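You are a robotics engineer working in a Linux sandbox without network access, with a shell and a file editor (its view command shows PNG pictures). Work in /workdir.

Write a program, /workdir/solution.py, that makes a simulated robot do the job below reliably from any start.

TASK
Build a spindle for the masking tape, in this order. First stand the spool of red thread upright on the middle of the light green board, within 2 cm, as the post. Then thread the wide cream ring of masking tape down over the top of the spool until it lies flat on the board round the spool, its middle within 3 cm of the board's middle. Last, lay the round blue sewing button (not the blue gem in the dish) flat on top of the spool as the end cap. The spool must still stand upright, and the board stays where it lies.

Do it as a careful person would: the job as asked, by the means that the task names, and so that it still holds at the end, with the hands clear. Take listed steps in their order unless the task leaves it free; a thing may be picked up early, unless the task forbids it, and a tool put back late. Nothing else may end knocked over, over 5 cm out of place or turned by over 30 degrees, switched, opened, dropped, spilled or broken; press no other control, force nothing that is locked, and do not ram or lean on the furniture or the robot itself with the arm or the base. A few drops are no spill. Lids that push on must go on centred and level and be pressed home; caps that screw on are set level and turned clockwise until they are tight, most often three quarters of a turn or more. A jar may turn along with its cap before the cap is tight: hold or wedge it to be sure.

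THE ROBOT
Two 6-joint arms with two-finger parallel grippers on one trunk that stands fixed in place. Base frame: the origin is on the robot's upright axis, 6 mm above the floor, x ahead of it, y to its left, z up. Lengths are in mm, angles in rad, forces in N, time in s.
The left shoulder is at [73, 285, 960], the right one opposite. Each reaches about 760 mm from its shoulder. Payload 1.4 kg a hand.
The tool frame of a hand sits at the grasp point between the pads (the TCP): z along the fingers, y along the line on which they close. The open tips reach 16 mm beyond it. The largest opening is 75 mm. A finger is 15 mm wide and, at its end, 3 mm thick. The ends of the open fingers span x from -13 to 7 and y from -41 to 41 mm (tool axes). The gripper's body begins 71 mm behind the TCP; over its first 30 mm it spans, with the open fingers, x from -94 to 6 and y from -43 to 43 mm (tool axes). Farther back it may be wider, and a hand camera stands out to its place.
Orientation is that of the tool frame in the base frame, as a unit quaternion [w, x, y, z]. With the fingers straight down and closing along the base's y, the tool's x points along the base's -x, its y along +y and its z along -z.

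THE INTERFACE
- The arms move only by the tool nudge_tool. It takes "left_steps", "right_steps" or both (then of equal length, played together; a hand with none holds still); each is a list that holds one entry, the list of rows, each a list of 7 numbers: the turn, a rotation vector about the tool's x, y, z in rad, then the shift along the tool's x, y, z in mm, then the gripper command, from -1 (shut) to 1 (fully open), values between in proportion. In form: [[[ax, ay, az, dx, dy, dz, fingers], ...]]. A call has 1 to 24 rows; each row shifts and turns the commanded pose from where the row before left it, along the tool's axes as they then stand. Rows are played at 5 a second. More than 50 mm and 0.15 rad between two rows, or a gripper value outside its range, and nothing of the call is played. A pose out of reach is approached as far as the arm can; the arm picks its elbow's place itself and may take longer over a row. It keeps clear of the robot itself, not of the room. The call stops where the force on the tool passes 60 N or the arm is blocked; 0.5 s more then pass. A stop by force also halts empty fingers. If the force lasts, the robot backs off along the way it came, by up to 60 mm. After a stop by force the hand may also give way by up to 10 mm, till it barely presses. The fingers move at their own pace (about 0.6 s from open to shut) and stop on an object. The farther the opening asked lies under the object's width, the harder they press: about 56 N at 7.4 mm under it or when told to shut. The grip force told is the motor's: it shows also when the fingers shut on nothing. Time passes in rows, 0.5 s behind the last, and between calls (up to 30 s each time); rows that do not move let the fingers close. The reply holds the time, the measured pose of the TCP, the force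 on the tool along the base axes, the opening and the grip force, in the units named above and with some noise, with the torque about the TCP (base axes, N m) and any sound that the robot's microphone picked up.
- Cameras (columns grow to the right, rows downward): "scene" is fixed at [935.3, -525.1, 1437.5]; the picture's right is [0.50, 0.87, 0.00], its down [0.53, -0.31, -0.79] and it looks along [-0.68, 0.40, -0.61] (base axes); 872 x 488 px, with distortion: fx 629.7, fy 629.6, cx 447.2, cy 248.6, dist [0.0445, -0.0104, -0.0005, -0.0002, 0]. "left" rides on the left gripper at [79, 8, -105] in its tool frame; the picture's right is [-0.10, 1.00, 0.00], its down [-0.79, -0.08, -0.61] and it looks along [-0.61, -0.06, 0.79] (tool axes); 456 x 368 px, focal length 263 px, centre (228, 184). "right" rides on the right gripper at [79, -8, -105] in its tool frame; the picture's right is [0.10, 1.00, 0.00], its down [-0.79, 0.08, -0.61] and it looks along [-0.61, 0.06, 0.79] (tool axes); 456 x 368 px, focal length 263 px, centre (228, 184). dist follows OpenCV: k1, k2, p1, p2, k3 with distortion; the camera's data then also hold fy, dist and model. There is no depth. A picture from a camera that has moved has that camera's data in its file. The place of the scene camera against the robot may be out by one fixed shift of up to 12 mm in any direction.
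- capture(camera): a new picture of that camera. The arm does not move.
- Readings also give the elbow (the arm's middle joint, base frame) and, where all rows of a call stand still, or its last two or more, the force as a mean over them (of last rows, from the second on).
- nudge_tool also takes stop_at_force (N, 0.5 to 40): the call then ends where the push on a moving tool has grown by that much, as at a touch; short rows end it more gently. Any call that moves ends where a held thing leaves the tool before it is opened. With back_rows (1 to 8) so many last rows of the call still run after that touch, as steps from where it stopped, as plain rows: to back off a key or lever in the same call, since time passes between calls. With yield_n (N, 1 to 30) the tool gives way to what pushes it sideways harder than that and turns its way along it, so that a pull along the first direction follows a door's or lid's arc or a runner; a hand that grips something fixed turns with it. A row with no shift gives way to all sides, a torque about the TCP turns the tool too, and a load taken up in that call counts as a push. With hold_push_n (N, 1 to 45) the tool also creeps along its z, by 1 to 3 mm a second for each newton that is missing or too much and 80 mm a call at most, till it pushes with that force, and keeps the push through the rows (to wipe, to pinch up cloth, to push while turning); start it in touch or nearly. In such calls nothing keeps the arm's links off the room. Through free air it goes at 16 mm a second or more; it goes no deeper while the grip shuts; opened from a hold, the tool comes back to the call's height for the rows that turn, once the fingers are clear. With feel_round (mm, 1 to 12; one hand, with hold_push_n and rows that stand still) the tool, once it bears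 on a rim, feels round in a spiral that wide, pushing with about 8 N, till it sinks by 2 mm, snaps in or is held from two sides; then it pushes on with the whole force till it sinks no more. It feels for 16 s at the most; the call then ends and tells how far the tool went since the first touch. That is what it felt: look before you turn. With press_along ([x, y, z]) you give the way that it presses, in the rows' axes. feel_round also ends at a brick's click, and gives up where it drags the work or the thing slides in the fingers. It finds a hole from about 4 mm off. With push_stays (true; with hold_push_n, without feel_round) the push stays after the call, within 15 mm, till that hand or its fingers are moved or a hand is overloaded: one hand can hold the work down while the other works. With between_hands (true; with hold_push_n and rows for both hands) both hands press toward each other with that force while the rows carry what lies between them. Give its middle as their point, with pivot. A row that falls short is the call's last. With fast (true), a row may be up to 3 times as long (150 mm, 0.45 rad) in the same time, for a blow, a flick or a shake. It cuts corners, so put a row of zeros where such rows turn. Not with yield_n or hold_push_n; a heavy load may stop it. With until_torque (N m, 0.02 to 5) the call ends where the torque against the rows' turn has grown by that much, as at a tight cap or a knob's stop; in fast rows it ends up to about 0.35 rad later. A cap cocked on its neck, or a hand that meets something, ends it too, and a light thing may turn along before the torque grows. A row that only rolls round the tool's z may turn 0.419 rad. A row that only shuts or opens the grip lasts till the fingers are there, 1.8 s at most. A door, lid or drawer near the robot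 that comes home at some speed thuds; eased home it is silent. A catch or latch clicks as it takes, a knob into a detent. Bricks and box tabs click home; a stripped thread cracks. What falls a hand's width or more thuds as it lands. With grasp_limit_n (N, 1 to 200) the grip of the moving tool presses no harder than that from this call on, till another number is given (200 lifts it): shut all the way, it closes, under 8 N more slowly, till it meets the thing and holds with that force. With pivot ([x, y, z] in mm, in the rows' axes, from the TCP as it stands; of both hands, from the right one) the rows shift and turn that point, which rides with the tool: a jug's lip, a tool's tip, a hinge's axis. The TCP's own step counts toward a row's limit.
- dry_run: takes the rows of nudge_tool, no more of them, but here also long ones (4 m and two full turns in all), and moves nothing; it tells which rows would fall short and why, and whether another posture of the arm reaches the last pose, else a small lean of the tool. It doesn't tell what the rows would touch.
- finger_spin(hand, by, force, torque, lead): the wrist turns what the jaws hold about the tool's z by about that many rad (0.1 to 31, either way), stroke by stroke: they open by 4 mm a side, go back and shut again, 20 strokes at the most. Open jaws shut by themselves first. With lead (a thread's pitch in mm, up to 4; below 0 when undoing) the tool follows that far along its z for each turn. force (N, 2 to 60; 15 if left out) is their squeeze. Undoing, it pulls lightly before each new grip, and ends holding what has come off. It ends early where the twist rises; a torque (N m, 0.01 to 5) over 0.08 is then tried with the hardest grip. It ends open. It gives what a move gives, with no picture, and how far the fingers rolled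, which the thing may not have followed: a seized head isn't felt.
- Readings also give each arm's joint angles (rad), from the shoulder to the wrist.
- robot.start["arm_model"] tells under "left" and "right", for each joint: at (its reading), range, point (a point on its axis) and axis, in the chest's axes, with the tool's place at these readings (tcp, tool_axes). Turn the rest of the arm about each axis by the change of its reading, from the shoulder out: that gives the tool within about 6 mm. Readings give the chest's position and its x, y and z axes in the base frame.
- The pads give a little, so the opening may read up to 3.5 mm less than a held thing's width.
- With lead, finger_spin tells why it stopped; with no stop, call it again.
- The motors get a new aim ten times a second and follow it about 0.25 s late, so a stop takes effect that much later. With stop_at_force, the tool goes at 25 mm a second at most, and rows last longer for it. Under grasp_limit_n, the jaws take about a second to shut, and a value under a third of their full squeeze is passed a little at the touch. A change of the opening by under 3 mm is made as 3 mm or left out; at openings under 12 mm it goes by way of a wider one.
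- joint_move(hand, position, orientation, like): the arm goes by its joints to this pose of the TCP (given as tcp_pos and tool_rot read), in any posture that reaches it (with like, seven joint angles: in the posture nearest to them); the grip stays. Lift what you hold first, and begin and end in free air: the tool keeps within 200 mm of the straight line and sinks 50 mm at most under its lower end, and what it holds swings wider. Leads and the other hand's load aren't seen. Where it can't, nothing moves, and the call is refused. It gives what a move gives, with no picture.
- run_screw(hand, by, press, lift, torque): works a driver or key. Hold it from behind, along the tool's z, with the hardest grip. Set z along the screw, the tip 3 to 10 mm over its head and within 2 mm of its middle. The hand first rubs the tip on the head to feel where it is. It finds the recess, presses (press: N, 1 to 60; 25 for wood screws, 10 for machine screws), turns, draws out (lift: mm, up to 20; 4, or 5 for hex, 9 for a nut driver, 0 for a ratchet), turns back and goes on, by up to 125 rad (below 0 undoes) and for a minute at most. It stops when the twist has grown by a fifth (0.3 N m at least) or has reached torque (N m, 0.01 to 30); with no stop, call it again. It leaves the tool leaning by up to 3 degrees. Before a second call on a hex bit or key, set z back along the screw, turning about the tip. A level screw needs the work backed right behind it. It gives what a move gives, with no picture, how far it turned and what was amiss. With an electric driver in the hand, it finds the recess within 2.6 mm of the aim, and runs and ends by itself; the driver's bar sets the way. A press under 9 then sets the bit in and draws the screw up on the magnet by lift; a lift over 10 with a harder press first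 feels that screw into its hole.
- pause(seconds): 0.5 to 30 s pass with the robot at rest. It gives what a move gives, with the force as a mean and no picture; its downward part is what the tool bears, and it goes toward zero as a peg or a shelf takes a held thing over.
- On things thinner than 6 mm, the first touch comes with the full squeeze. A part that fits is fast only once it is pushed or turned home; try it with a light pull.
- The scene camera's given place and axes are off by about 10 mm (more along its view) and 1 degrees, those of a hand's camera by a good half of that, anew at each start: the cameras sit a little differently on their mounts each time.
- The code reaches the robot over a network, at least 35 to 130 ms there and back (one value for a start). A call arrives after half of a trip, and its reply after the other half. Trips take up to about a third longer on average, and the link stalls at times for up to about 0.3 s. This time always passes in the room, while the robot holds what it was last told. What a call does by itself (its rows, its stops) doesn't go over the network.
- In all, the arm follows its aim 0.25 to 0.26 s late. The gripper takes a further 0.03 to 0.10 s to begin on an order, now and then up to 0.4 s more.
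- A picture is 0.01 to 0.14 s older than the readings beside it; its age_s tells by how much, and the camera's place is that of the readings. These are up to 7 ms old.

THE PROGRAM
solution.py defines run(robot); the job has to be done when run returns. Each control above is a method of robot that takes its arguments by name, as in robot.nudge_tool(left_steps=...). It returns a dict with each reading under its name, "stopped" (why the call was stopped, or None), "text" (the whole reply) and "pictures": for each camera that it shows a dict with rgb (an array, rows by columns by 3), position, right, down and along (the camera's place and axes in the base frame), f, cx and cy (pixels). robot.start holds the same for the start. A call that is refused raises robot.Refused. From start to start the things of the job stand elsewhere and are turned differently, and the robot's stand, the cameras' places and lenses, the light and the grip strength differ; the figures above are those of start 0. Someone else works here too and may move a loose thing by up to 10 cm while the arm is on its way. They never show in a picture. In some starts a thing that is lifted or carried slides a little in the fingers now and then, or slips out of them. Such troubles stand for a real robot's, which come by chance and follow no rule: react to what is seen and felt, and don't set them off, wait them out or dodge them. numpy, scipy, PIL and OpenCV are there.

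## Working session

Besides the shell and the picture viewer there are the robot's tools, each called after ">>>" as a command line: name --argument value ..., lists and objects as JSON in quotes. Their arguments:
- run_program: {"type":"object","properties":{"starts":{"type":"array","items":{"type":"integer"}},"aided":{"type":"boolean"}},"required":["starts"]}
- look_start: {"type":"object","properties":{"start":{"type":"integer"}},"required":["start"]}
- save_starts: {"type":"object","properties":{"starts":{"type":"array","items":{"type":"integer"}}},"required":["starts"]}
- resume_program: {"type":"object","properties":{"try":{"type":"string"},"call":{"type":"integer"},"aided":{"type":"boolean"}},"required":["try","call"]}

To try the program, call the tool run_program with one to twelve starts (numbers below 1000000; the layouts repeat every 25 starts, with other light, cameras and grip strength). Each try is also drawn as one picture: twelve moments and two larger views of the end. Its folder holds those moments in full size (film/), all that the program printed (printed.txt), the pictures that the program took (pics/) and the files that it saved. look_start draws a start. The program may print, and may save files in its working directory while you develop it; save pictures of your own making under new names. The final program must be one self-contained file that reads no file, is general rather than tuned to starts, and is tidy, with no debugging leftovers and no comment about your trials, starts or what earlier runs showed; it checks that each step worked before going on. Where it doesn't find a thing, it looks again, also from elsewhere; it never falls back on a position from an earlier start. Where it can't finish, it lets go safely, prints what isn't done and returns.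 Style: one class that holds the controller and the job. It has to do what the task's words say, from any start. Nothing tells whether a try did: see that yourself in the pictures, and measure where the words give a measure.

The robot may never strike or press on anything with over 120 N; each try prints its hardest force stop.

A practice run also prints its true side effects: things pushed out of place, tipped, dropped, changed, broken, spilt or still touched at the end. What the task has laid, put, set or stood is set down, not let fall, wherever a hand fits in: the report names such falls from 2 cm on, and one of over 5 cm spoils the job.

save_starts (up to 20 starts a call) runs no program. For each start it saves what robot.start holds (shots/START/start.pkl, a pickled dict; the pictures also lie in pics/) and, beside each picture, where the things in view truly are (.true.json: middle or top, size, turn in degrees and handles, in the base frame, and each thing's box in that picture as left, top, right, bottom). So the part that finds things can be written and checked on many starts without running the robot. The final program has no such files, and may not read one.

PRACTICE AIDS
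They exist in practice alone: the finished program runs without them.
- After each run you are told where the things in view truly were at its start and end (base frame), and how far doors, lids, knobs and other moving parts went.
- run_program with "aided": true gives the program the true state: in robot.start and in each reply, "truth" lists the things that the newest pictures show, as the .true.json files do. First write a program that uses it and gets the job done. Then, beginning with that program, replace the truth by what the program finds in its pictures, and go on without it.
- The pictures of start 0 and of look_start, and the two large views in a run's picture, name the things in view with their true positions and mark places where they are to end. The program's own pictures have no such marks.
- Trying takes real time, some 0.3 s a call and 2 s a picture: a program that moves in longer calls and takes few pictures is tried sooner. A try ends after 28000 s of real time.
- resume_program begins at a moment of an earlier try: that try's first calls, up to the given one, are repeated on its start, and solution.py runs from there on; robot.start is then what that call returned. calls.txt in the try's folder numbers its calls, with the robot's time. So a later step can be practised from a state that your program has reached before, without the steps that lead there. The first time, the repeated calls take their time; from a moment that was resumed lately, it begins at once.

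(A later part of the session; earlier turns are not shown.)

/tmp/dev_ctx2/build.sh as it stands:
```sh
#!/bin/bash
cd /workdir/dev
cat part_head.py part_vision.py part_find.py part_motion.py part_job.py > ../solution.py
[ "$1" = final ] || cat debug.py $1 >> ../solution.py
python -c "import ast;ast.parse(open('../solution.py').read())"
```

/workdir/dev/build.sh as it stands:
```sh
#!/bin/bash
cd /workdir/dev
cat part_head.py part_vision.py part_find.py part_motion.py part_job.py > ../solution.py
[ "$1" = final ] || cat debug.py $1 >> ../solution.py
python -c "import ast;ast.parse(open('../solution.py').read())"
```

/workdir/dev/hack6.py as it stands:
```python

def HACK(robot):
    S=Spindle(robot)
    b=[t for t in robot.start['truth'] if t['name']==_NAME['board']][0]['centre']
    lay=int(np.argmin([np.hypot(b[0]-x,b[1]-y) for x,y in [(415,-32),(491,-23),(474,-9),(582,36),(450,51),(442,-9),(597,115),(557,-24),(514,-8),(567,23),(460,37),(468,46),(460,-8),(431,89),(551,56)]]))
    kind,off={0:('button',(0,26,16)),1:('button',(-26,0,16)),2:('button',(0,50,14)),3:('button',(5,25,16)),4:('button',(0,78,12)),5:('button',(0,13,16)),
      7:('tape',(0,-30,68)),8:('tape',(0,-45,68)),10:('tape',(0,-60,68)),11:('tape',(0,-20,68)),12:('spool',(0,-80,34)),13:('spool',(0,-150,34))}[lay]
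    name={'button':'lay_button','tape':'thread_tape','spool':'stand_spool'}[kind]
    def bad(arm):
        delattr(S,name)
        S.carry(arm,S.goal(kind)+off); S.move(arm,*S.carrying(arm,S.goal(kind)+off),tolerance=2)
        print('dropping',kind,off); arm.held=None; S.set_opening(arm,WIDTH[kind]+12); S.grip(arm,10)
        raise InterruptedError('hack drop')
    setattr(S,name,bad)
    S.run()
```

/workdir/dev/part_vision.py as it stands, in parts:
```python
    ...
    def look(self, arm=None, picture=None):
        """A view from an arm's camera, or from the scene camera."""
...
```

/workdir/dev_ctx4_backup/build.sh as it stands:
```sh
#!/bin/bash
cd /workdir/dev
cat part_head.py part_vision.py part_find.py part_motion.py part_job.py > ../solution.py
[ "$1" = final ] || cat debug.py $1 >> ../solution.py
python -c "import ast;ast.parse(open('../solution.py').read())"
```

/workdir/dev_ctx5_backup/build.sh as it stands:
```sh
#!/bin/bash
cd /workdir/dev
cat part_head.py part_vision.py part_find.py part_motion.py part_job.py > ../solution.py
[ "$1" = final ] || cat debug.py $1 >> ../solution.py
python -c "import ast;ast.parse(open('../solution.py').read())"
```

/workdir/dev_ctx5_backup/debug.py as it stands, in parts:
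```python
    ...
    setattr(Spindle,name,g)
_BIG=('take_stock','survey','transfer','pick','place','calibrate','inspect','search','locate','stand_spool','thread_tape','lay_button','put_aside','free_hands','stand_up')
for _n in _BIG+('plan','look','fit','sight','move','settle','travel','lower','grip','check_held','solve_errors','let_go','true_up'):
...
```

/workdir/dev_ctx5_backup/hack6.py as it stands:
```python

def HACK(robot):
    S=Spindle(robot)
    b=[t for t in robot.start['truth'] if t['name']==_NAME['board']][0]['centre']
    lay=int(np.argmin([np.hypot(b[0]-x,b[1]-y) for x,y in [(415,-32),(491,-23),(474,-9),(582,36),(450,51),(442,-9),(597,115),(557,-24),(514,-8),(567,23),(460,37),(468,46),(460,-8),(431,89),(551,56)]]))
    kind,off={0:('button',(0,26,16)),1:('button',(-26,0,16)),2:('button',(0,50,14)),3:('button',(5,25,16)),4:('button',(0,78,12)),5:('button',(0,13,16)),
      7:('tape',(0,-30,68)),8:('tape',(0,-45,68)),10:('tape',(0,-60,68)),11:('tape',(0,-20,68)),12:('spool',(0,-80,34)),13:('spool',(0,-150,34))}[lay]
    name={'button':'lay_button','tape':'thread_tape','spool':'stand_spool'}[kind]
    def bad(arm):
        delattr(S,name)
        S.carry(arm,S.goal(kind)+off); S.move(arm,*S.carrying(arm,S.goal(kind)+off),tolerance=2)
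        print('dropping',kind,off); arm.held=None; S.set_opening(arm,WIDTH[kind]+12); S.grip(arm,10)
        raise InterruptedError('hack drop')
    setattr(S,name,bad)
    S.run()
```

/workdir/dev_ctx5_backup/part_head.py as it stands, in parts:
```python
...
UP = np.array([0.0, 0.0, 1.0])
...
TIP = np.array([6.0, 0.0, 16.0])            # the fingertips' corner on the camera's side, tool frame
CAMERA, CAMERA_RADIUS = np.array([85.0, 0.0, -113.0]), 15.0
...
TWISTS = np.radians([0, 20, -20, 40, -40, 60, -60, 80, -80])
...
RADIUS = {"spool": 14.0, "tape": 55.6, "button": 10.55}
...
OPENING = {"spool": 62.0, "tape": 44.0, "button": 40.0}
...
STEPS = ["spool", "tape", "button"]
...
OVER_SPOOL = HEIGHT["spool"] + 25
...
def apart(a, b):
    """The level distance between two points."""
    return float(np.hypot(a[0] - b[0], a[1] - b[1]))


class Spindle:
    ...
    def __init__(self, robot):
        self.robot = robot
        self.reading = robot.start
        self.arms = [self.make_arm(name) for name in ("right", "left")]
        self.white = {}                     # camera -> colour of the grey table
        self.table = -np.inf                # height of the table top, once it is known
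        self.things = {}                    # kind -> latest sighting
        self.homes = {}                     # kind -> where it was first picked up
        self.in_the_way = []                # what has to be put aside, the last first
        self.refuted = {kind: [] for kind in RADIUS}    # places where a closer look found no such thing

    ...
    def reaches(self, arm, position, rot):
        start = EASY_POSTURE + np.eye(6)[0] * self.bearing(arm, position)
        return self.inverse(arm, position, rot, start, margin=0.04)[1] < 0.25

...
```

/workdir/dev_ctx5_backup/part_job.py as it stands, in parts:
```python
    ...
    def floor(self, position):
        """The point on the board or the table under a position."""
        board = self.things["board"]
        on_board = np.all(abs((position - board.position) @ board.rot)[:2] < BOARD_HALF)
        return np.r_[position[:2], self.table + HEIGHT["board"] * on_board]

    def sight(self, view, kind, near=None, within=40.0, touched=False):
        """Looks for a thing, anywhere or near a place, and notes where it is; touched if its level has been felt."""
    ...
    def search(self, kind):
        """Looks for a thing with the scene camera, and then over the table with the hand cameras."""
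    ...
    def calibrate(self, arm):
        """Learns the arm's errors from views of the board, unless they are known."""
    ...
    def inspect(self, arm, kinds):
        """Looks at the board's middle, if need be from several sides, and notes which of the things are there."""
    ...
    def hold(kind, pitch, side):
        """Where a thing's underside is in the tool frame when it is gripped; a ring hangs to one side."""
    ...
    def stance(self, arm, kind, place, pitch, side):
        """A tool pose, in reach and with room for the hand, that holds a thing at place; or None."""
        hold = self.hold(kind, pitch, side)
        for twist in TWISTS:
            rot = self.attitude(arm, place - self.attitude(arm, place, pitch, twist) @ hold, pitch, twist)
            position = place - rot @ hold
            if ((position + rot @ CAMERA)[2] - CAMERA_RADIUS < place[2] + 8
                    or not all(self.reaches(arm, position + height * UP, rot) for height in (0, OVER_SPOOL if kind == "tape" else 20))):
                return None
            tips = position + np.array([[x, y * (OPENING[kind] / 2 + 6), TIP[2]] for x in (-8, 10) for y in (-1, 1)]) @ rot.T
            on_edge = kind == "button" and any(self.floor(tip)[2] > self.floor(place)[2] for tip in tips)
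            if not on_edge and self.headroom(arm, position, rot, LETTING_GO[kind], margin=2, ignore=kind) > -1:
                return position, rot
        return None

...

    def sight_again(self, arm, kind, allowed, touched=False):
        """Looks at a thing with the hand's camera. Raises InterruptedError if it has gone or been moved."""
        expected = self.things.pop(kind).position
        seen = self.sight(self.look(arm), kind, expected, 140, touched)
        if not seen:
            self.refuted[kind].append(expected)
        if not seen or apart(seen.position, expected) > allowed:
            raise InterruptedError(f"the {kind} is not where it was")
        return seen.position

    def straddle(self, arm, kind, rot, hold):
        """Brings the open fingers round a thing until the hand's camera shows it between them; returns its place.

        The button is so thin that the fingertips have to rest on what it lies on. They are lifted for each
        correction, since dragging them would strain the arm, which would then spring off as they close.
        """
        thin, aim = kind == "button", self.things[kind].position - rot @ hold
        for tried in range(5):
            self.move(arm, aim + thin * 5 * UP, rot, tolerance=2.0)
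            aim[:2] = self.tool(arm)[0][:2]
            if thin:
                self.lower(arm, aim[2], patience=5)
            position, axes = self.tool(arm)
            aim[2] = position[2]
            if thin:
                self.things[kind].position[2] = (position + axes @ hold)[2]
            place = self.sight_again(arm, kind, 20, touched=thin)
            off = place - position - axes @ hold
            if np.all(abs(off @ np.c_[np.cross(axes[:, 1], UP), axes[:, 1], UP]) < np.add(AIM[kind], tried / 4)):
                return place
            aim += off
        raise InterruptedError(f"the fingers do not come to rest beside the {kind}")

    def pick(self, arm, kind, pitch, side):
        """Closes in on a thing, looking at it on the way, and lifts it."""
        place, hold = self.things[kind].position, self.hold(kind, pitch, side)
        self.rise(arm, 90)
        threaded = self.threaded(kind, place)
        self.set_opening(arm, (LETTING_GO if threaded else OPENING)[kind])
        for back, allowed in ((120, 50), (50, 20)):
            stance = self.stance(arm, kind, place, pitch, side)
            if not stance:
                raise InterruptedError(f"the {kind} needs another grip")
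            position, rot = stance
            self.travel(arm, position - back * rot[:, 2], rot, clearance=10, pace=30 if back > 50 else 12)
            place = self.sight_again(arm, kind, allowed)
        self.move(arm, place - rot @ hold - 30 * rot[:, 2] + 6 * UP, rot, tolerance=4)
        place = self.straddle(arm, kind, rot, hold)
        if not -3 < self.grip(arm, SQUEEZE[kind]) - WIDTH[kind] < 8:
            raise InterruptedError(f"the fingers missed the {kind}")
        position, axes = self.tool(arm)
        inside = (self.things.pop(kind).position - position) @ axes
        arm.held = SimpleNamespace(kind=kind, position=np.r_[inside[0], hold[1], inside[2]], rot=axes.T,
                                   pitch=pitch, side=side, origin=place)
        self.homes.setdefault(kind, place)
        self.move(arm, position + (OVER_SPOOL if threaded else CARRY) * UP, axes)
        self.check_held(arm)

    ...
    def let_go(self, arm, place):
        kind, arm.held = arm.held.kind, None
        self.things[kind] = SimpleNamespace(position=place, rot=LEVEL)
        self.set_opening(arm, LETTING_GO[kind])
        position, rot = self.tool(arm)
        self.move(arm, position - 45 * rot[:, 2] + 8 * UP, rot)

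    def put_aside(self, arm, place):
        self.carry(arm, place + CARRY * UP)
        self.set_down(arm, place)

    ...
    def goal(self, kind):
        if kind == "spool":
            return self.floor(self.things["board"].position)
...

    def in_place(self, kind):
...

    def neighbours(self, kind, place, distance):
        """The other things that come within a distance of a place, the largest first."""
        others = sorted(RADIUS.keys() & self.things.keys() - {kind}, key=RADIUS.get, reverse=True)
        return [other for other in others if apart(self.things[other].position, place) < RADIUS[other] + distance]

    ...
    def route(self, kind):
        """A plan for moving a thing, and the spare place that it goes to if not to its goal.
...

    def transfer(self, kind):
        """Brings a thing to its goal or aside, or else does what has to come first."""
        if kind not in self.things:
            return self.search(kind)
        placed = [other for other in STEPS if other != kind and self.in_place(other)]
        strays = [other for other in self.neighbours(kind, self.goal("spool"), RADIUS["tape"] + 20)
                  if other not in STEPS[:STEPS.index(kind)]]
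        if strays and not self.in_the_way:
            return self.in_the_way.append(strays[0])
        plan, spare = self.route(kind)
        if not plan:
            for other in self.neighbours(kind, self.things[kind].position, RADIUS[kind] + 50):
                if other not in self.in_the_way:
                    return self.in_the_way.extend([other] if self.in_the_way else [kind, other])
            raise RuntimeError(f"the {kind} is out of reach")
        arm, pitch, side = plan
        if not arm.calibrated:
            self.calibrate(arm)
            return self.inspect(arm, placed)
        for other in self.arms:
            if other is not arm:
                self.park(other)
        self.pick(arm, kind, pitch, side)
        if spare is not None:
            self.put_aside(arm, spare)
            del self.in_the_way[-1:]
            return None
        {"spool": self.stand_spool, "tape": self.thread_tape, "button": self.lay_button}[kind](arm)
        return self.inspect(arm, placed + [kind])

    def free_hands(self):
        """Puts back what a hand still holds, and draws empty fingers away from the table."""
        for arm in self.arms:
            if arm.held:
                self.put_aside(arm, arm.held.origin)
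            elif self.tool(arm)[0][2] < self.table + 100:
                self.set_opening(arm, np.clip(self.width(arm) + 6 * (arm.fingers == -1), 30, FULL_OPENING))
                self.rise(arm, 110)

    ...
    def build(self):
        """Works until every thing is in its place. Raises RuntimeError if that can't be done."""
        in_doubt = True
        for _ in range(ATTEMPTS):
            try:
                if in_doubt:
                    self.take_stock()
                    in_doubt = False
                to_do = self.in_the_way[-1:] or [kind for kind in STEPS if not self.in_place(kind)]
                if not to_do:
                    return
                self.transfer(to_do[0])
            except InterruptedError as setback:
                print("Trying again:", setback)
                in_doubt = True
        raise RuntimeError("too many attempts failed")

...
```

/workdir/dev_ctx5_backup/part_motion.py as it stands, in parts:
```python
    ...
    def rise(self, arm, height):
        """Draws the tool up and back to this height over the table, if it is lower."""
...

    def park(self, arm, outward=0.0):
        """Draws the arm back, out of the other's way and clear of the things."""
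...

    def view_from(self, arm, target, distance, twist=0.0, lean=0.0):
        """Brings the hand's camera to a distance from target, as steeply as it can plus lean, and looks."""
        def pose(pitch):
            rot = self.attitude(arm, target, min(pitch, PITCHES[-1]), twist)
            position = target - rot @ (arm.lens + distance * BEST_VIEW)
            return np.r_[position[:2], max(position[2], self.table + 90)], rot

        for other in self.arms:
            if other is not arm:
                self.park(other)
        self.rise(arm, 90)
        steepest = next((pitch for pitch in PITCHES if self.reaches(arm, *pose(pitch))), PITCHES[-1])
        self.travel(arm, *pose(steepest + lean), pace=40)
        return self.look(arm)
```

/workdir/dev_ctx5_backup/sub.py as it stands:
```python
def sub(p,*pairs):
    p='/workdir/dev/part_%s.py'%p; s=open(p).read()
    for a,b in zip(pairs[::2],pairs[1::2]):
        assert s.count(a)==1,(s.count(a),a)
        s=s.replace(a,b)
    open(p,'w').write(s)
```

```bash
cd /workdir; cut -c1-200 runs/018_start78/trace.txt | grep -v "solve_errors\|settle" | sed -n '/hack/,$p' | head -90
```

```text
  XX #120 transfer InterruptedError('hack drop')
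#120 t167 take_stock()
  #120 t167 free_hands()
    #122 move(left, [586.3 71.6 894.5], R(p31.8), pace=15) -> None calls 1 err [-1.5 0.8 -4.2]
  #122 t170 inspect(left, (spool, tape, button))
    #123 travel(left, [529.1 57.3 900.9], R(p25.7), pace=40) -> None calls 1 err [-0.124 -1.012 -1.729]
    #124 look -> view124 spool[587.6 43.8 789.0] t0 tape[588.6 50.8 789.0] t0 button[592.6 69.8 788.8] t0
      #124 fit board -> <[580.7 40.3 784.8] tilt 0.1 s0.87/0.43> 
    #124 true_up(view124) -> True 
    #124 sight(view124, spool, [580.6 40.8 788.5]) -> <[588.5 43.7 788.5] tilt 0.0 s0.91/0.82> 
    #124 sight(view124, tape, [588.5 43.7 788.5]) -> <[587.4 51.1 789.7] tilt 0.0 s0.83/0.82> 
    #124 sight(view124, button, [588.5 43.7 831.5]) -> None 
    #124 sight(view124, button, [580.6 40.8 788.5], within=130) -> <[593.1 69.6 788.5] tilt 0.0 s0.64/0.64> 
  #124 t171 survey()
    #125 look -> view125 spool[587.6 43.8 789.0] t0 tape[588.6 50.8 789.0] t0 button[592.6 69.8 788.8] t0
    #125 fit board -> <[583.5 46.7 790.1] tilt 1.8 s0.89/0.85> 
#125 t171 transfer(button)
  #125 plan(button, [593.1 69.6 788.5], [588.5 43.7 831.5]) -> None 
  #125 plan(button, [593.1 69.6 788.5], [513.2 303.6 784.6]) -> None 
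  #125 plan(button, [593.1 69.6 788.5], [482.5 -34.1 788.5]) -> None 
  #125 plan(button, [593.1 69.6 788.5], [559.4 -80.9 788.5]) -> None 
  #125 plan(button, [593.1 69.6 788.5], [601.9 162.4 788.5]) -> None 
  #125 plan(button, [593.1 69.6 788.5], [678.8 115.7 788.5]) -> None 
#125 t171 transfer(tape)
  #125 plan(tape, [587.4 51.1 789.7], [552.4 -287.2 781.8]) -> (right, 0.73, -1.00) 
  #126 travel(left, [308.9 306.7 971.0], R(p2.9), pace=40) -> None calls 1 err [-0.371 -0.042 1.997]
  #126 t179 pick(right, tape, 0.73, -1.00)
    #128 travel(right, [495.1 38.6 899.7], R(p42.0), clearance=10, pace=30) -> None calls 1 err [3.4 -0.1 0.4]
    #129 look -> view129 spool[587.6 43.8 789.0] t0 tape[588.6 50.8 789.0] t0 button[592.6 69.8 788.8] t0
    #129 sight(view129, tape, [587.4 51.1 789.7], 140, False) -> <[584.7 51.9 788.1] tilt 0.0 s0.83/0.81> 
    #130 travel(right, [529.3 68.0 846.1], R(p42.0), clearance=10, pace=12) -> None calls 1 err [0.132 -0.225 1.689]
    #131 look -> view131 spool[587.6 43.8 789.0] t0 tape[588.6 50.8 789.0] t0 button[592.6 69.8 788.8] t0
    #131 sight(view131, tape, [584.7 51.9 788.1], 140, False) -> <[583.5 54.1 788.0] tilt 0.0 s0.68/0.64> 
    #132 move(right, [538.7 78.4 837.0], R(p42.0), tolerance=4) -> None calls 1 err [1.518 0.754 1.657]
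    #133 move(right, [554.5 90.8 808.8], R(p42.0), tolerance=2.00) -> None calls 1 err [0.626 0.918 1.373]
    #134 look -> view134 spool[587.6 43.8 789.0] t0 tape[588.6 50.8 789.0] t0 button[592.6 69.8 788.8] t0
      #134 fit tape -> <[583.9 55.2 788.7] tilt 0.0 s0.55/0.37> 
      #134 fit tape -> <[583.9 55.2 788.7] tilt 0.0 s0.55/0.38> 
    #134 sight(view134, tape, [583.5 54.1 788.0], 140, False) -> None 
    XX #134 pick InterruptedError('the tape is not where it was')
#134 t191 take_stock()
  #134 t191 free_hands()
    #136 move(right, [532.6 74.1 894.5], R(p42.6), pace=15) -> None calls 1 err [1.666 1.064 -0.585]
  #136 t194 inspect(right, (spool, tape))
    #137 travel(right, [523.1 13.0 895.4], R(p31.7), pace=40) -> None calls 1 err [2.277 2.146 2.180]
    #138 look -> view138 spool[587.6 43.8 789.0] t0 tape[588.6 50.8 789.0] t0 button[592.6 69.8 788.8] t0
      #138 fit board -> <[580.1 40.7 783.5] tilt 0.0 s0.95/0.38> 
    #138 true_up(view138) -> True 
    #138 sight(view138, spool, [580.6 40.8 788.5]) -> <[588.5 44.8 788.7] tilt 0.0 s0.91/0.87> 
    #138 sight(view138, tape, [588.5 44.8 788.7]) -> <[587.5 50.4 789.7] tilt 0.0 s0.81/0.76> 
  #138 t196 survey()
    #139 look -> view139 spool[587.6 43.8 789.0] t0 tape[588.6 50.8 789.0] t0 button[592.6 69.8 788.8] t0
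    #139 fit board -> <[582.4 44.0 785.5] tilt 0.3 s0.98/0.98> 
#139 t196 transfer(tape)
  #139 plan(tape, [587.5 50.4 789.7], [552.4 -287.2 781.8]) -> (right, 0.73, -1.00) 
  #139 t196 pick(right, tape, 0.73, -1.00)
    #141 travel(right, [495.2 38.0 899.6], R(p42.0), clearance=10, pace=30) -> None calls 1 err [2.456 -0.499 1.770]
    #142 look -> view142 spool[587.6 43.8 789.0] t0 tape[588.6 50.8 789.0] t0 button[592.6 69.8 788.8] t0
    #142 sight(view142, tape, [587.5 50.4 789.7], 140, False) -> <[585.1 53.7 790.7] tilt 0.0 s0.79/0.75> 
    #143 travel(right, [529.7 69.6 848.6], R(p42.0), clearance=10, pace=12) -> None calls 1 err [3.7 1.5 3.1]
    #144 look -> view144 spool[587.6 43.8 789.0] t0 tape[588.6 50.8 789.0] t0 button[592.6 69.8 788.8] t0
    #144 sight(view144, tape, [585.1 53.7 790.7], 140, False) -> <[584.4 54.0 789.5] tilt 0.0 s0.68/0.64> 
    #145 move(right, [539.6 78.2 838.6], R(p42.0), tolerance=4) -> None calls 1 err [0.484 -0.585 0.275]
    #146 move(right, [555.3 90.6 810.3], R(p42.0), tolerance=2.00) -> None calls 1 err [0.681 -0.090 -0.194]
    #147 look -> view147 spool[587.6 43.8 789.0] t0 tape[588.6 50.8 789.0] t0 button[592.6 69.8 788.8] t0
      #147 fit tape -> <[584.1 55.3 788.6] tilt 0.0 s0.48/0.27> 
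      #147 fit tape -> <[584.1 55.3 788.6] tilt 0.0 s0.48/0.27> 
    #147 sight(view147, tape, [584.4 54.0 789.5], 140, False) -> None 
    XX #147 pick InterruptedError('the tape is not where it was')
#147 t205 take_stock()
  #147 t205 free_hands()
    #149 move(right, [533.7 73.0 894.5], R(p42.3), pace=15) -> None calls 1 err [1.456 0.616 -0.544]
  #149 t208 inspect(right, (spool, tape))
    #150 travel(right, [523.1 13.0 895.4], R(p31.7), pace=40) -> None calls 1 err [1.177 1.863 1.803]
    #151 look -> view151 spool[587.6 43.8 789.0] t0 tape[588.6 50.8 789.0] t0 button[592.6 69.8 788.8] t0
      #151 fit board -> <[581.6 40.6 785.6] tilt 0.2 s0.96/0.42> 
    #151 true_up(view151) -> True 
    #151 sight(view151, spool, [580.6 40.8 788.5]) -> <[588.7 45.0 788.7] tilt 0.0 s0.93/0.91> 
    #151 sight(view151, tape, [588.7 45.0 788.7]) -> <[587.5 50.6 789.8] tilt 0.0 s0.81/0.78> 
  #151 t210 survey()
    #152 look -> view152 spool[587.6 43.8 789.0] t0 tape[588.6 50.8 789.0] t0 button[592.6 69.8 788.8] t0
    #152 fit board -> <[580.1 39.7 783.2] tilt 0.6 s0.99/0.99> 
#152 t210 transfer(tape)
  #152 plan(tape, [587.5 50.6 789.8], [552.4 -287.2 781.8]) -> (right, 0.73, -1.00) 
  #152 t210 pick(right, tape, 0.73, -1.00)
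    #154 travel(right, [495.2 38.1 899.8], R(p42.0), clearance=10, pace=30) -> None calls 1 err [1.152 0.869 2.737]
    #155 look -> view155 spool[587.6 43.8 789.0] t0 tape[588.6 50.8 789.0] t0 button[592.6 69.8 788.8] t0
    #155 sight(view155, tape, [587.5 50.6 789.8], 140, False) -> <[584.3 53.2 790.0] tilt 0.0 s0.83/0.82> 
    #156 travel(right, [528.9 69.2 848.0], R(p42.0), clearance=10, pace=12) -> None calls 1 err [2.168 1.417 2.526]
    #157 look -> view157 spool[587.6 43.8 789.0] t0 tape[588.6 50.8 789.0] t0 button[592.6 69.8 788.8] t0
```

```bash
cd /workdir; for s in 75 76 79; do echo == $s; cut -c1-170 runs/018_start$s/trace.txt | sed -n '/hack/,$p' | grep "transfer(\|XX\|plan(.*(\|!!\|grip(\|put_aside" | head -40; done
```

```text
== 75
  XX #119 transfer InterruptedError('hack drop')
#124 t165 transfer(button)
#124 t165 transfer(tape)
  #124 plan(tape, [430.1 -23.6 762.9], [407.1 -386.7 757.1]) -> (right, 0.07, -1.00) 
    #134 grip(right, 35.00) -> 18.70 
  #136 t193 put_aside(right, [407.1 -386.7 757.1])
#148 t210 transfer(button)
  #148 plan(button, [437.0 -1.9 761.8], [406.9 259.2 757.3]) -> (left, 0.07, -1.00) 
    #176 grip(left, 18.00) -> 23.40 
  #178 t246 put_aside(left, [406.9 259.2 757.3])
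#190 t264 transfer(tape)
  #190 plan(tape, [407.1 -386.7 757.1], [435.3 -28.0 762.0]) -> (right, 0.07, -1.00) 
    #202 grip(right, 35.00) -> 18.70 
    XX #206 thread_tape InterruptedError('the spool is not where it was')
    #206 t286 put_aside(right, [406.1 -386.7 756.7])
#217 t302 transfer(spool)
  #217 plan(spool, [443.6 254.1 757.9], [430.5 -32.4 761.9]) -> (left, 0.10, 1.00) 
    #228 grip(left, 22.00) -> 25.90 
#242 t335 transfer(tape)
  #242 plan(tape, [406.1 -386.7 756.7], [432.2 -34.1 762.0]) -> (right, 0.07, -1.00) 
    #252 grip(right, 35.00) -> 17.60 
#269 t376 transfer(button)
  #269 plan(button, [406.9 259.2 757.3], [432.2 -33.8 804.8]) -> (left, 0.17, 1.00) 
    XX #273 pick InterruptedError('the button is not where it was')
#274 t383 transfer(button)
#283 t398 transfer(button)
#283 t398 transfer(tape)
  #283 plan(tape, [429.4 -28.4 765.7], [407.1 -386.7 757.1]) -> (right, 0.07, -1.00) 
    #292 grip(right, 35.00) -> 17.60 
  #294 t420 put_aside(right, [407.1 -386.7 757.1])
#306 t438 transfer(button)
  #306 plan(button, [434.8 0.2 761.9], [406.9 259.2 757.3]) -> (left, 0.07, -1.00) 
        XX #327 settle InterruptedError('something holds the left hand back')
#332 t469 transfer(button)
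  #332 plan(button, [436.1 6.6 761.6], [406.9 259.2 757.3]) -> (left, 0.07, -1.00) 
    #346 grip(left, 18.00) -> 20.90 
  #348 t488 put_aside(left, [406.9 259.2 757.3])
#359 t504 transfer(spool)
  #359 plan(spool, [422.2 -50.1 762.0], [430.5 -32.4 761.9]) -> (right, 0.07, -1.00) 
    #370 grip(right, 22.00) -> 25.20 
== 76
  XX #120 transfer InterruptedError('hack drop')
#129 t178 transfer(button)
#129 t178 transfer(tape)
  #129 plan(tape, [495.9 -1.8 779.9], [447.1 -258.3 778.8]) -> (right, 0.24, -1.00) 
    #139 grip(right, 35.00) -> 17.60 
  #141 t207 put_aside(right, [447.1 -258.3 778.8])
#151 t223 transfer(button)
  #151 plan(button, [473.1 -11.5 778.7], [535.6 287.7 775.5]) -> (left, 0.24, -1.00) 
    #174 grip(left, 18.00) -> 23.20 
  #176 t256 put_aside(left, [535.6 287.7 775.5])
#190 t277 transfer(tape)
  #190 plan(tape, [447.1 -258.3 778.8], [498.8 -6.4 779.2]) -> (right, 0.24, -1.00) 
    #201 grip(right, 35.00) -> 17.80 
    XX #205 thread_tape InterruptedError('the spool is not where it was')
    #205 t300 put_aside(right, [449.1 -256.3 778.4])
#216 t314 transfer(spool)
  #216 plan(spool, [573.5 287.3 775.0], [497.4 -6.3 779.0]) -> (left, 0.31, 1.00) 
    #227 grip(left, 22.00) -> 26.10 
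#241 t352 transfer(tape)
  #241 plan(tape, [449.1 -256.3 778.4], [500.6 -8.3 779.1]) -> (right, 0.24, -1.00) 
    #251 grip(right, 35.00) -> 17.80 
#269 t396 transfer(button)
  #269 plan(button, [535.6 287.7 775.5], [500.6 -7.7 822.1]) -> (left, 0.38, 1.00) 
    XX #273 pick InterruptedError('the button is not where it was')
#274 t404 transfer(button)
#274 t404 transfer(tape)
  #274 plan(tape, [499.0 -6.4 780.4], [447.1 -258.3 778.8]) -> (right, 0.24, -1.00) 
    #285 grip(right, 35.00) -> 17.40 
  #287 t432 put_aside(right, [447.1 -258.3 778.8])
#298 t449 transfer(button)
  #298 plan(button, [473.2 -9.4 778.9], [535.6 287.7 775.5]) -> (left, 0.24, -1.00) 
    #331 grip(left, 18.00) -> 25.00 
  #333 t493 put_aside(left, [535.6 287.7 775.5])
#346 t513 transfer(tape)
  #346 plan(tape, [447.1 -258.3 778.8], [500.6 -7.7 779.1]) -> (right, 0.24, -1.00) 
    #357 grip(right, 35.00) -> 17.60 
    XX #361 thread_tape InterruptedError('the spool is not where it was')
    #361 t536 put_aside(right, [449.3 -257.9 779.2])
#372 t551 transfer(spool)
  #372 plan(spool, [576.8 285.0 775.0], [497.4 -6.3 779.0]) -> (left, 0.35, 1.00) 
== 79
  XX #109 transfer InterruptedError('hack drop')
#114 t150 transfer(button)
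  #114 plan(button, [444.6 125.2 791.8], [439.5 45.3 835.5]) -> (left, 0.07, 1.00) 
        XX #129 settle InterruptedError('something holds the left hand back')
#134 t174 transfer(button)
  #134 plan(button, [446.4 127.7 792.1], [439.4 45.3 835.3]) -> (left, 0.07, 1.00) 
      XX #164 lower InterruptedError('nothing was there to touch')
#169 t214 transfer(button)
  #169 plan(button, [443.8 126.0 792.2], [439.4 45.3 835.5]) -> (left, 0.07, 1.00) 
    #219 grip(left, 18.00) -> 20.70 
```

```bash
cd /workdir; cat > /tmp/e.py <<'EOF'
exec(open('/workdir/dev/sub.py').read())
sub('head',
'''        self.refuted = {kind''','''        self.fallen = set()                 # what has slipped out of the fingers and not been picked up since
        self.refuted = {kind''')
sub('motion',
'''                kind, arm.held = arm.held.kind, None
                raise''','''                kind, arm.held = arm.held.kind, None
                self.fallen.add(kind)
                raise''')
s=open('/workdir/dev/part_job.py').read()
a=s.index('    def transfer(self, kind):'); b=s.index('    def free_hands(self):')
s=s[:a]+'''    def transfer(self, kind, arm, pitch, side, spare):
        """Brings a thing to a spare place, or to its goal and checks it there. A new arm is only calibrated."""
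        placed = [other for other in STEPS if other != kind and self.in_place(other)]
        if not arm.calibrated:
            self.calibrate(arm)
            self.inspect(arm, placed)
            return
        self.make_room_for(arm)
        self.pick(arm, kind, pitch, side)
        if spare is None:
            {"spool": self.stand_spool, "tape": self.thread_tape, "button": self.lay_button}[kind](arm)
            self.inspect(arm, placed + [kind])
        else:
            self.put_aside(arm, spare)
            del self.in_the_way[-1:]

    def work_on(self, kind):
        """Moves a thing, or notes what is in its way and has to be put aside first."""
        strays = [other for other in self.neighbours(kind, self.goal("spool"), RADIUS["tape"] + 20)
                  if other not in STEPS[:STEPS.index(kind)]]
        close, near = ([other for other in self.neighbours(kind, self.things[kind].position, RADIUS[kind] + gap)
                        if other not in self.in_the_way] for gap in (18, 50))
        plan, spare = self.route(kind)
        if strays and not self.in_the_way:
            self.in_the_way = strays[:1]
        elif near and not plan or close and kind == "button":
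            self.in_the_way = (self.in_the_way or [kind]) + near[:1]
        elif plan:
            self.transfer(kind, *plan, spare)
        else:
            raise RuntimeError(f"the {kind} is out of reach")

'''+s[b:]
open('/workdir/dev/part_job.py','w').write(s)
sub('job',
'''                self.transfer(to_do[0])
''','''                if to_do[0] in self.things:
                    self.work_on(to_do[0])
                else:
                    self.search(to_do[0])
''',
'''                to_do = self.in_the_way[-1:] or [kind for kind in STEPS if not self.in_place(kind)]
''','''                to_do = self.in_the_way[-1:] or [kind for kind in STEPS if not self.done(kind)]
''',
'''    def neighbours(self, kind, place, distance):''','''    def done(self, kind):
        """Whether a thing's step is done. A ring that merely fell into place is threaded again, if it can be."""
        if kind == "tape" and kind in self.fallen and self.in_place(kind):
            return not self.plan(kind, self.things[kind].position, self.goal(kind))
        return self.in_place(kind)

    def neighbours(self, kind, place, distance):''',
'''        self.homes.setdefault(kind, place)
''','''        self.homes.setdefault(kind, place)
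        self.fallen.discard(kind)
''',
'''    def sight_again(self, arm, kind, allowed, touched=False):
        """Looks at a thing with the hand's camera. Raises InterruptedError if it has gone or been moved."""
        expected = self.things.pop(kind).position
        seen = self.sight(self.look(arm), kind, expected, 140, touched)
        if not seen:
            self.refuted[kind].append(expected)
        if not seen or apart(seen.position, expected) > allowed:
''','''    def sight_again(self, arm, kind, allowed, straddled=False):
        """Looks at a thing with the hand's camera. Raises InterruptedError if it has gone or been moved.

        A thing that vanishes twice at one place as the fingers come round it is merely hidden by them.
        """
        known = self.things.pop(kind)
        seen = self.sight(self.look(arm), kind, known.position, 140, touched=straddled and kind == "button")
        if not seen and straddled and any(apart(known.position, place) < 10 for place in self.refuted[kind]):
            seen = self.things[kind] = known
        if not seen:
            self.refuted[kind].append(known.position)
        if not seen or apart(seen.position, known.position) > allowed:
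''',
'self.sight_again(arm, kind, 20, touched=thin)','self.sight_again(arm, kind, 20, straddled=True)',
'''            if ((position + rot @ CAMERA)[2] - CAMERA_RADIUS < place[2] + 8
                    or not all(self.reaches(arm, position + height * UP, rot) for height in (0, OVER_SPOOL if kind == "tape" else 20))):
                return None
            tips = position + np.array([[x, y * (OPENING[kind] / 2 + 6), TIP[2]] for x in (-8, 10) for y in (-1, 1)]) @ rot.T
            on_edge = kind == "button" and any(self.floor(tip)[2] > self.floor(place)[2] for tip in tips)
''','''            if ((position + rot @ CAMERA)[2] - CAMERA_RADIUS < place[2] + 8
                    or not all(self.reaches(arm, position + height * UP, rot) for height in (0, lift))):
                return None
            highest = max(self.floor(tip)[2] for tip in position + tips @ rot.T)
            on_edge = kind == "button" and highest > self.floor(place)[2]
''',
'''        hold = self.hold(kind, pitch, side)
        for twist in TWISTS:''','''        hold, lift = self.hold(kind, pitch, side), OVER_SPOOL if kind == "tape" else 20
        tips = np.array([[x, y * (OPENING[kind] / 2 + 6), TIP[2]] for x in (-8, 10) for y in (-1, 1)])
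        for twist in TWISTS:''')
sub('motion',
'''        for other in self.arms:
            if other is not arm:
                self.park(other)
        self.rise(arm, 90)
''','''        self.make_room_for(arm)
        self.rise(arm, 90)
''',
'''    def view_from(self''','''    def make_room_for(self, arm):
        self.park(next(other for other in self.arms if other is not arm))

    def view_from(self''')
EOF
python /tmp/e.py; sed -i "s/_BIG=('take_stock','survey','transfer',/_BIG=('take_stock','survey','work_on',/" dev/debug.py; dev/build.sh hack6.py; awk 'length>120{print FILENAME": "FNR}' dev/part_*.py
```

```text
(no output)
```

```bash
cd /workdir; sed -i "s/arm.held=None; S.set_opening/arm.held=None; S.fallen.add(kind); S.set_opening/" dev/hack6.py; dev/build.sh hack6.py
```

```text
(no output)
```

>>> run_program --starts '[100,101,103,104,105,107,110,136]' --aided true

```text
start 100: the program ran to its end; ended at 367 s after 257 calls; force stops 0; side effects: none; picture: runs/019_start100/film.png
truly, at the start (base frame, mm): thread spool middle [489.0, -284.0, 795.0], turned -103.0 degrees; small green backdrop board middle [415.0, -32.0, 776.0], turned 91.0 degrees; masking tape middle [388.0, -383.0, 786.0], turned -162.0 degrees; button middle [399.0, 258.0, 776.0], turned -50.0 degrees; spoon middle [635.0, -27.0, 783.0], turned -86.0 degrees
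truly, at the end (base frame, mm): thread spool middle [415.0, -34.0, 799.0], turned -70.0 degrees; small green backdrop board middle [415.0, -32.0, 776.0], turned 91.0 degrees; masking tape middle [410.0, -31.0, 790.0], turned -114.0 degrees; button middle [416.0, -36.0, 823.0], turned -89.0 degrees; water bead pouch middle [708.0, -320.0, 780.0]; orange tape liner middle [688.0, -434.0, 784.0], its own corners [[636.0, -408.0, 784.0], [636.0, -460.0, 784.0], [741.0, -459.0, 784.0], [740.0, -407.0, 784.0]], 100% lying open; spoon middle [635.0, -27.0, 783.0], turned -86.0 degrees
truly, parts that move: kitchen scale tare button slides from 0 (shut) to 2 (open) mm: -0 at the start, -0 to -0 on the way, -0 at the end
dropping button (0, 26, 16)
Trying again: hack drop
The spindle is built.
calls 257 real 382

start 101: the program ran to its end; ended at 443 s after 327 calls; force stops 0; side effects: button tipped; picture: runs/019_start101/film.png
truly, at the start (base frame, mm): thread spool middle [601.0, -379.0, 798.0], turned -166.0 degrees; small green backdrop board middle [491.0, -23.0, 779.0], turned -93.0 degrees; masking tape middle [435.0, -271.0, 789.0], turned -38.0 degrees; button middle [531.0, 270.0, 778.0], turned -13.0 degrees
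truly, at the end (base frame, mm): thread spool middle [493.0, -18.0, 802.0], turned -123.0 degrees; small green backdrop board middle [491.0, -23.0, 779.0], turned -93.0 degrees; masking tape middle [498.0, -10.0, 793.0], turned -6.0 degrees; button middle [494.0, -21.0, 825.0], turned 178.0 degrees; spoon middle [667.0, -67.0, 786.0], turned -87.0 degrees
truly, parts that move: kitchen scale tare button slides from 0 (shut) to 2 (open) mm: -0 at the start, -0 to -0 on the way, -0 at the end; rubber roll turns from 0 (shut) to 360 (open) degrees: 0 at the start, 0 to 0 on the way, 0 at the end
dropping button (-26, 0, 16)
Trying again: hack drop
The spindle is built.
calls 327 real 454

start 103: the program ran to its end; ended at 467 s after 321 calls; force stops 0; side effects: none; picture: runs/019_start103/film.png
truly, at the start (base frame, mm): thread spool middle [669.0, -220.0, 804.0], turned 30.0 degrees; small green backdrop board middle [582.0, 36.0, 784.0], turned -121.0 degrees; masking tape middle [551.0, -293.0, 795.0], turned 41.0 degrees; button middle [517.0, 297.0, 784.0], turned 70.0 degrees
truly, at the end (base frame, mm): thread spool middle [589.0, 37.0, 808.0], turned 51.0 degrees; small green backdrop board middle [582.0, 36.0, 784.0], turned -121.0 degrees; masking tape middle [590.0, 44.0, 799.0], turned 95.0 degrees; button middle [592.0, 36.0, 831.0], turned 43.0 degrees
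truly, parts that move: rubber roll turns from 0 (shut) to 360 (open) degrees: 0 at the start, 0 to 0 on the way, 0 at the end; kitchen scale tare button slides from 0 (shut) to 2 (open) mm: -0 at the start, -0 to -0 on the way, -0 at the end
Trying again: the tape is not where it was
dropping button (5, 25, 16)
Trying again: hack drop
The spindle is built.
calls 321 real 488

start 104: the program ran to its end; ended at 338 s after 253 calls; force stops 0; side effects: none; picture: runs/019_start104/film.png
truly, at the start (base frame, mm): thread spool middle [705.0, -80.0, 792.0], turned 138.0 degrees; small green backdrop board middle [450.0, 51.0, 773.0], turned 125.0 degrees; masking tape middle [529.0, -316.0, 783.0], turned 89.0 degrees; button middle [384.0, 384.0, 773.0], turned 158.0 degrees; spoon middle [658.0, 71.0, 780.0], turned -76.0 degrees
truly, at the end (base frame, mm): thread spool middle [444.0, 46.0, 796.0], turned 161.0 degrees; small green backdrop board middle [450.0, 51.0, 773.0], turned 125.0 degrees; masking tape middle [441.0, 50.0, 787.0], turned 135.0 degrees; button middle [444.0, 46.0, 820.0], turned 110.0 degrees; soaking bowl middle [705.0, 246.0, 800.0], turned -84.0 degrees
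truly, parts that move: rubber roll turns from 0 (shut) to 360 (open) degrees: 0 at the start, 0 to 0 on the way, 0 at the end; kitchen scale tare button slides from 0 (shut) to 2 (open) mm: -0 at the start, -0 to -0 on the way, -0 at the end
dropping button (0, 78, 12)
Trying again: hack drop
The spindle is built.
calls 253 real 345

start 105: the program ran to its end; ended at 187 s after 140 calls; force stops 0; side effects: none; picture: runs/019_start105/film.png
truly, at the start (base frame, mm): thread spool middle [606.0, -303.0, 801.0], turned 48.0 degrees; small green backdrop board middle [442.0, -9.0, 782.0], turned 105.0 degrees; masking tape middle [441.0, -426.0, 792.0], turned 150.0 degrees; button middle [337.0, 279.0, 782.0], turned -80.0 degrees; spoon middle [662.0, -19.0, 789.0], turned -80.0 degrees
truly, at the end (base frame, mm): thread spool middle [446.0, -6.0, 805.0], turned 86.0 degrees; small green backdrop board middle [442.0, -9.0, 782.0], turned 105.0 degrees; masking tape middle [443.0, 0.0, 796.0], turned -151.0 degrees; button middle [447.0, -7.0, 829.0], turned -115.0 degrees
truly, parts that move: rubber roll turns from 0 (shut) to 360 (open) degrees: 0 at the start, 0 to 0 on the way, 0 at the end
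Trying again: the button slipped out of the fingers
The spindle is built.
calls 140 real 198

start 107: the program ran to its end; ended at 298 s after 225 calls; force stops 0; side effects: none; picture: runs/019_start107/film.png
truly, at the start (base frame, mm): thread spool middle [632.0, -377.0, 806.0], turned -156.0 degrees; small green backdrop board middle [557.0, -24.0, 787.0], turned -96.0 degrees; masking tape middle [503.0, -264.0, 797.0], turned -1.0 degrees; button middle [573.0, 251.0, 787.0], turned -108.0 degrees
truly, at the end (base frame, mm): thread spool middle [562.0, -22.0, 810.0], turned -118.0 degrees; small green backdrop board middle [557.0, -24.0, 787.0], turned -96.0 degrees; masking tape middle [561.0, -16.0, 801.0], turned 18.0 degrees; button middle [563.0, -23.0, 834.0], turned -135.0 degrees
truly, parts that move: rubber roll turns from 0 (shut) to 360 (open) degrees: 0 at the start, 0 to 0 on the way, 0 at the end; kitchen scale tare button slides from 0 (shut) to 2 (open) mm: -0 at the start, -0 to -0 on the way, -0 at the end
dropping tape (0, -30, 68)
Trying again: hack drop
Trying again: the tape slipped out of the fingers
The spindle is built.
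calls 225 real 305

start 110: the program ran to its end; ended at 277 s after 219 calls; force stops 0; side effects: none; picture: runs/019_start110/film.png
truly, at the start (base frame, mm): thread spool middle [520.0, -152.0, 793.0], turned -61.0 degrees; small green backdrop board middle [460.0, 37.0, 773.0], turned -92.0 degrees; masking tape middle [481.0, -266.0, 784.0], turned 103.0 degrees; button middle [466.0, 239.0, 773.0], turned 18.0 degrees; spoon middle [625.0, 31.0, 780.0], turned -84.0 degrees; soaking bowl middle [696.0, 198.0, 801.0], turned -92.0 degrees
truly, at the end (base frame, mm): thread spool middle [461.0, 36.0, 797.0], turned -39.0 degrees; small green backdrop board middle [460.0, 37.0, 773.0], turned -92.0 degrees; masking tape middle [457.0, 42.0, 788.0], turned 154.0 degrees; button middle [461.0, 35.0, 820.0], turned -8.0 degrees; soaking bowl middle [696.0, 198.0, 801.0], turned -92.0 degrees
truly, parts that move: kitchen scale tare button slides from 0 (shut) to 2 (open) mm: -0 at the start, -0 to -0 on the way, -0 at the end
dropping tape (0, -60, 68)
Trying again: hack drop
Trying again: the tape slipped out of the fingers
Trying again: the tape is not where it was
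The spindle is built.
calls 219 real 289

start 136: the program ran to its end; ended at 203 s after 150 calls; force stops 0; side effects: none; picture: runs/019_start136/film.png
truly, at the start (base frame, mm): thread spool middle [583.0, -101.0, 799.0], turned -8.0 degrees; small green backdrop board middle [468.0, 46.0, 780.0], turned -89.0 degrees; masking tape middle [537.0, -315.0, 790.0], turned 2.0 degrees; button middle [409.0, 305.0, 780.0], turned -12.0 degrees; spoon middle [633.0, 49.0, 787.0], turned -81.0 degrees; soaking bowl middle [695.0, 220.0, 807.0], turned -89.0 degrees
truly, at the end (base frame, mm): thread spool middle [471.0, 46.0, 803.0], turned 11.0 degrees; small green backdrop board middle [468.0, 46.0, 780.0], turned -89.0 degrees; masking tape middle [470.0, 45.0, 794.0], turned 42.0 degrees; button middle [470.0, 46.0, 827.0], turned -44.0 degrees; soaking bowl middle [695.0, 220.0, 807.0], turned -89.0 degrees
truly, parts that move: kitchen scale tare button slides from 0 (shut) to 2 (open) mm: -0 at the start, -0 to -0 on the way, -0 at the end
dropping tape (0, -20, 68)
Trying again: hack drop
The spindle is built.
calls 150 real 209
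```

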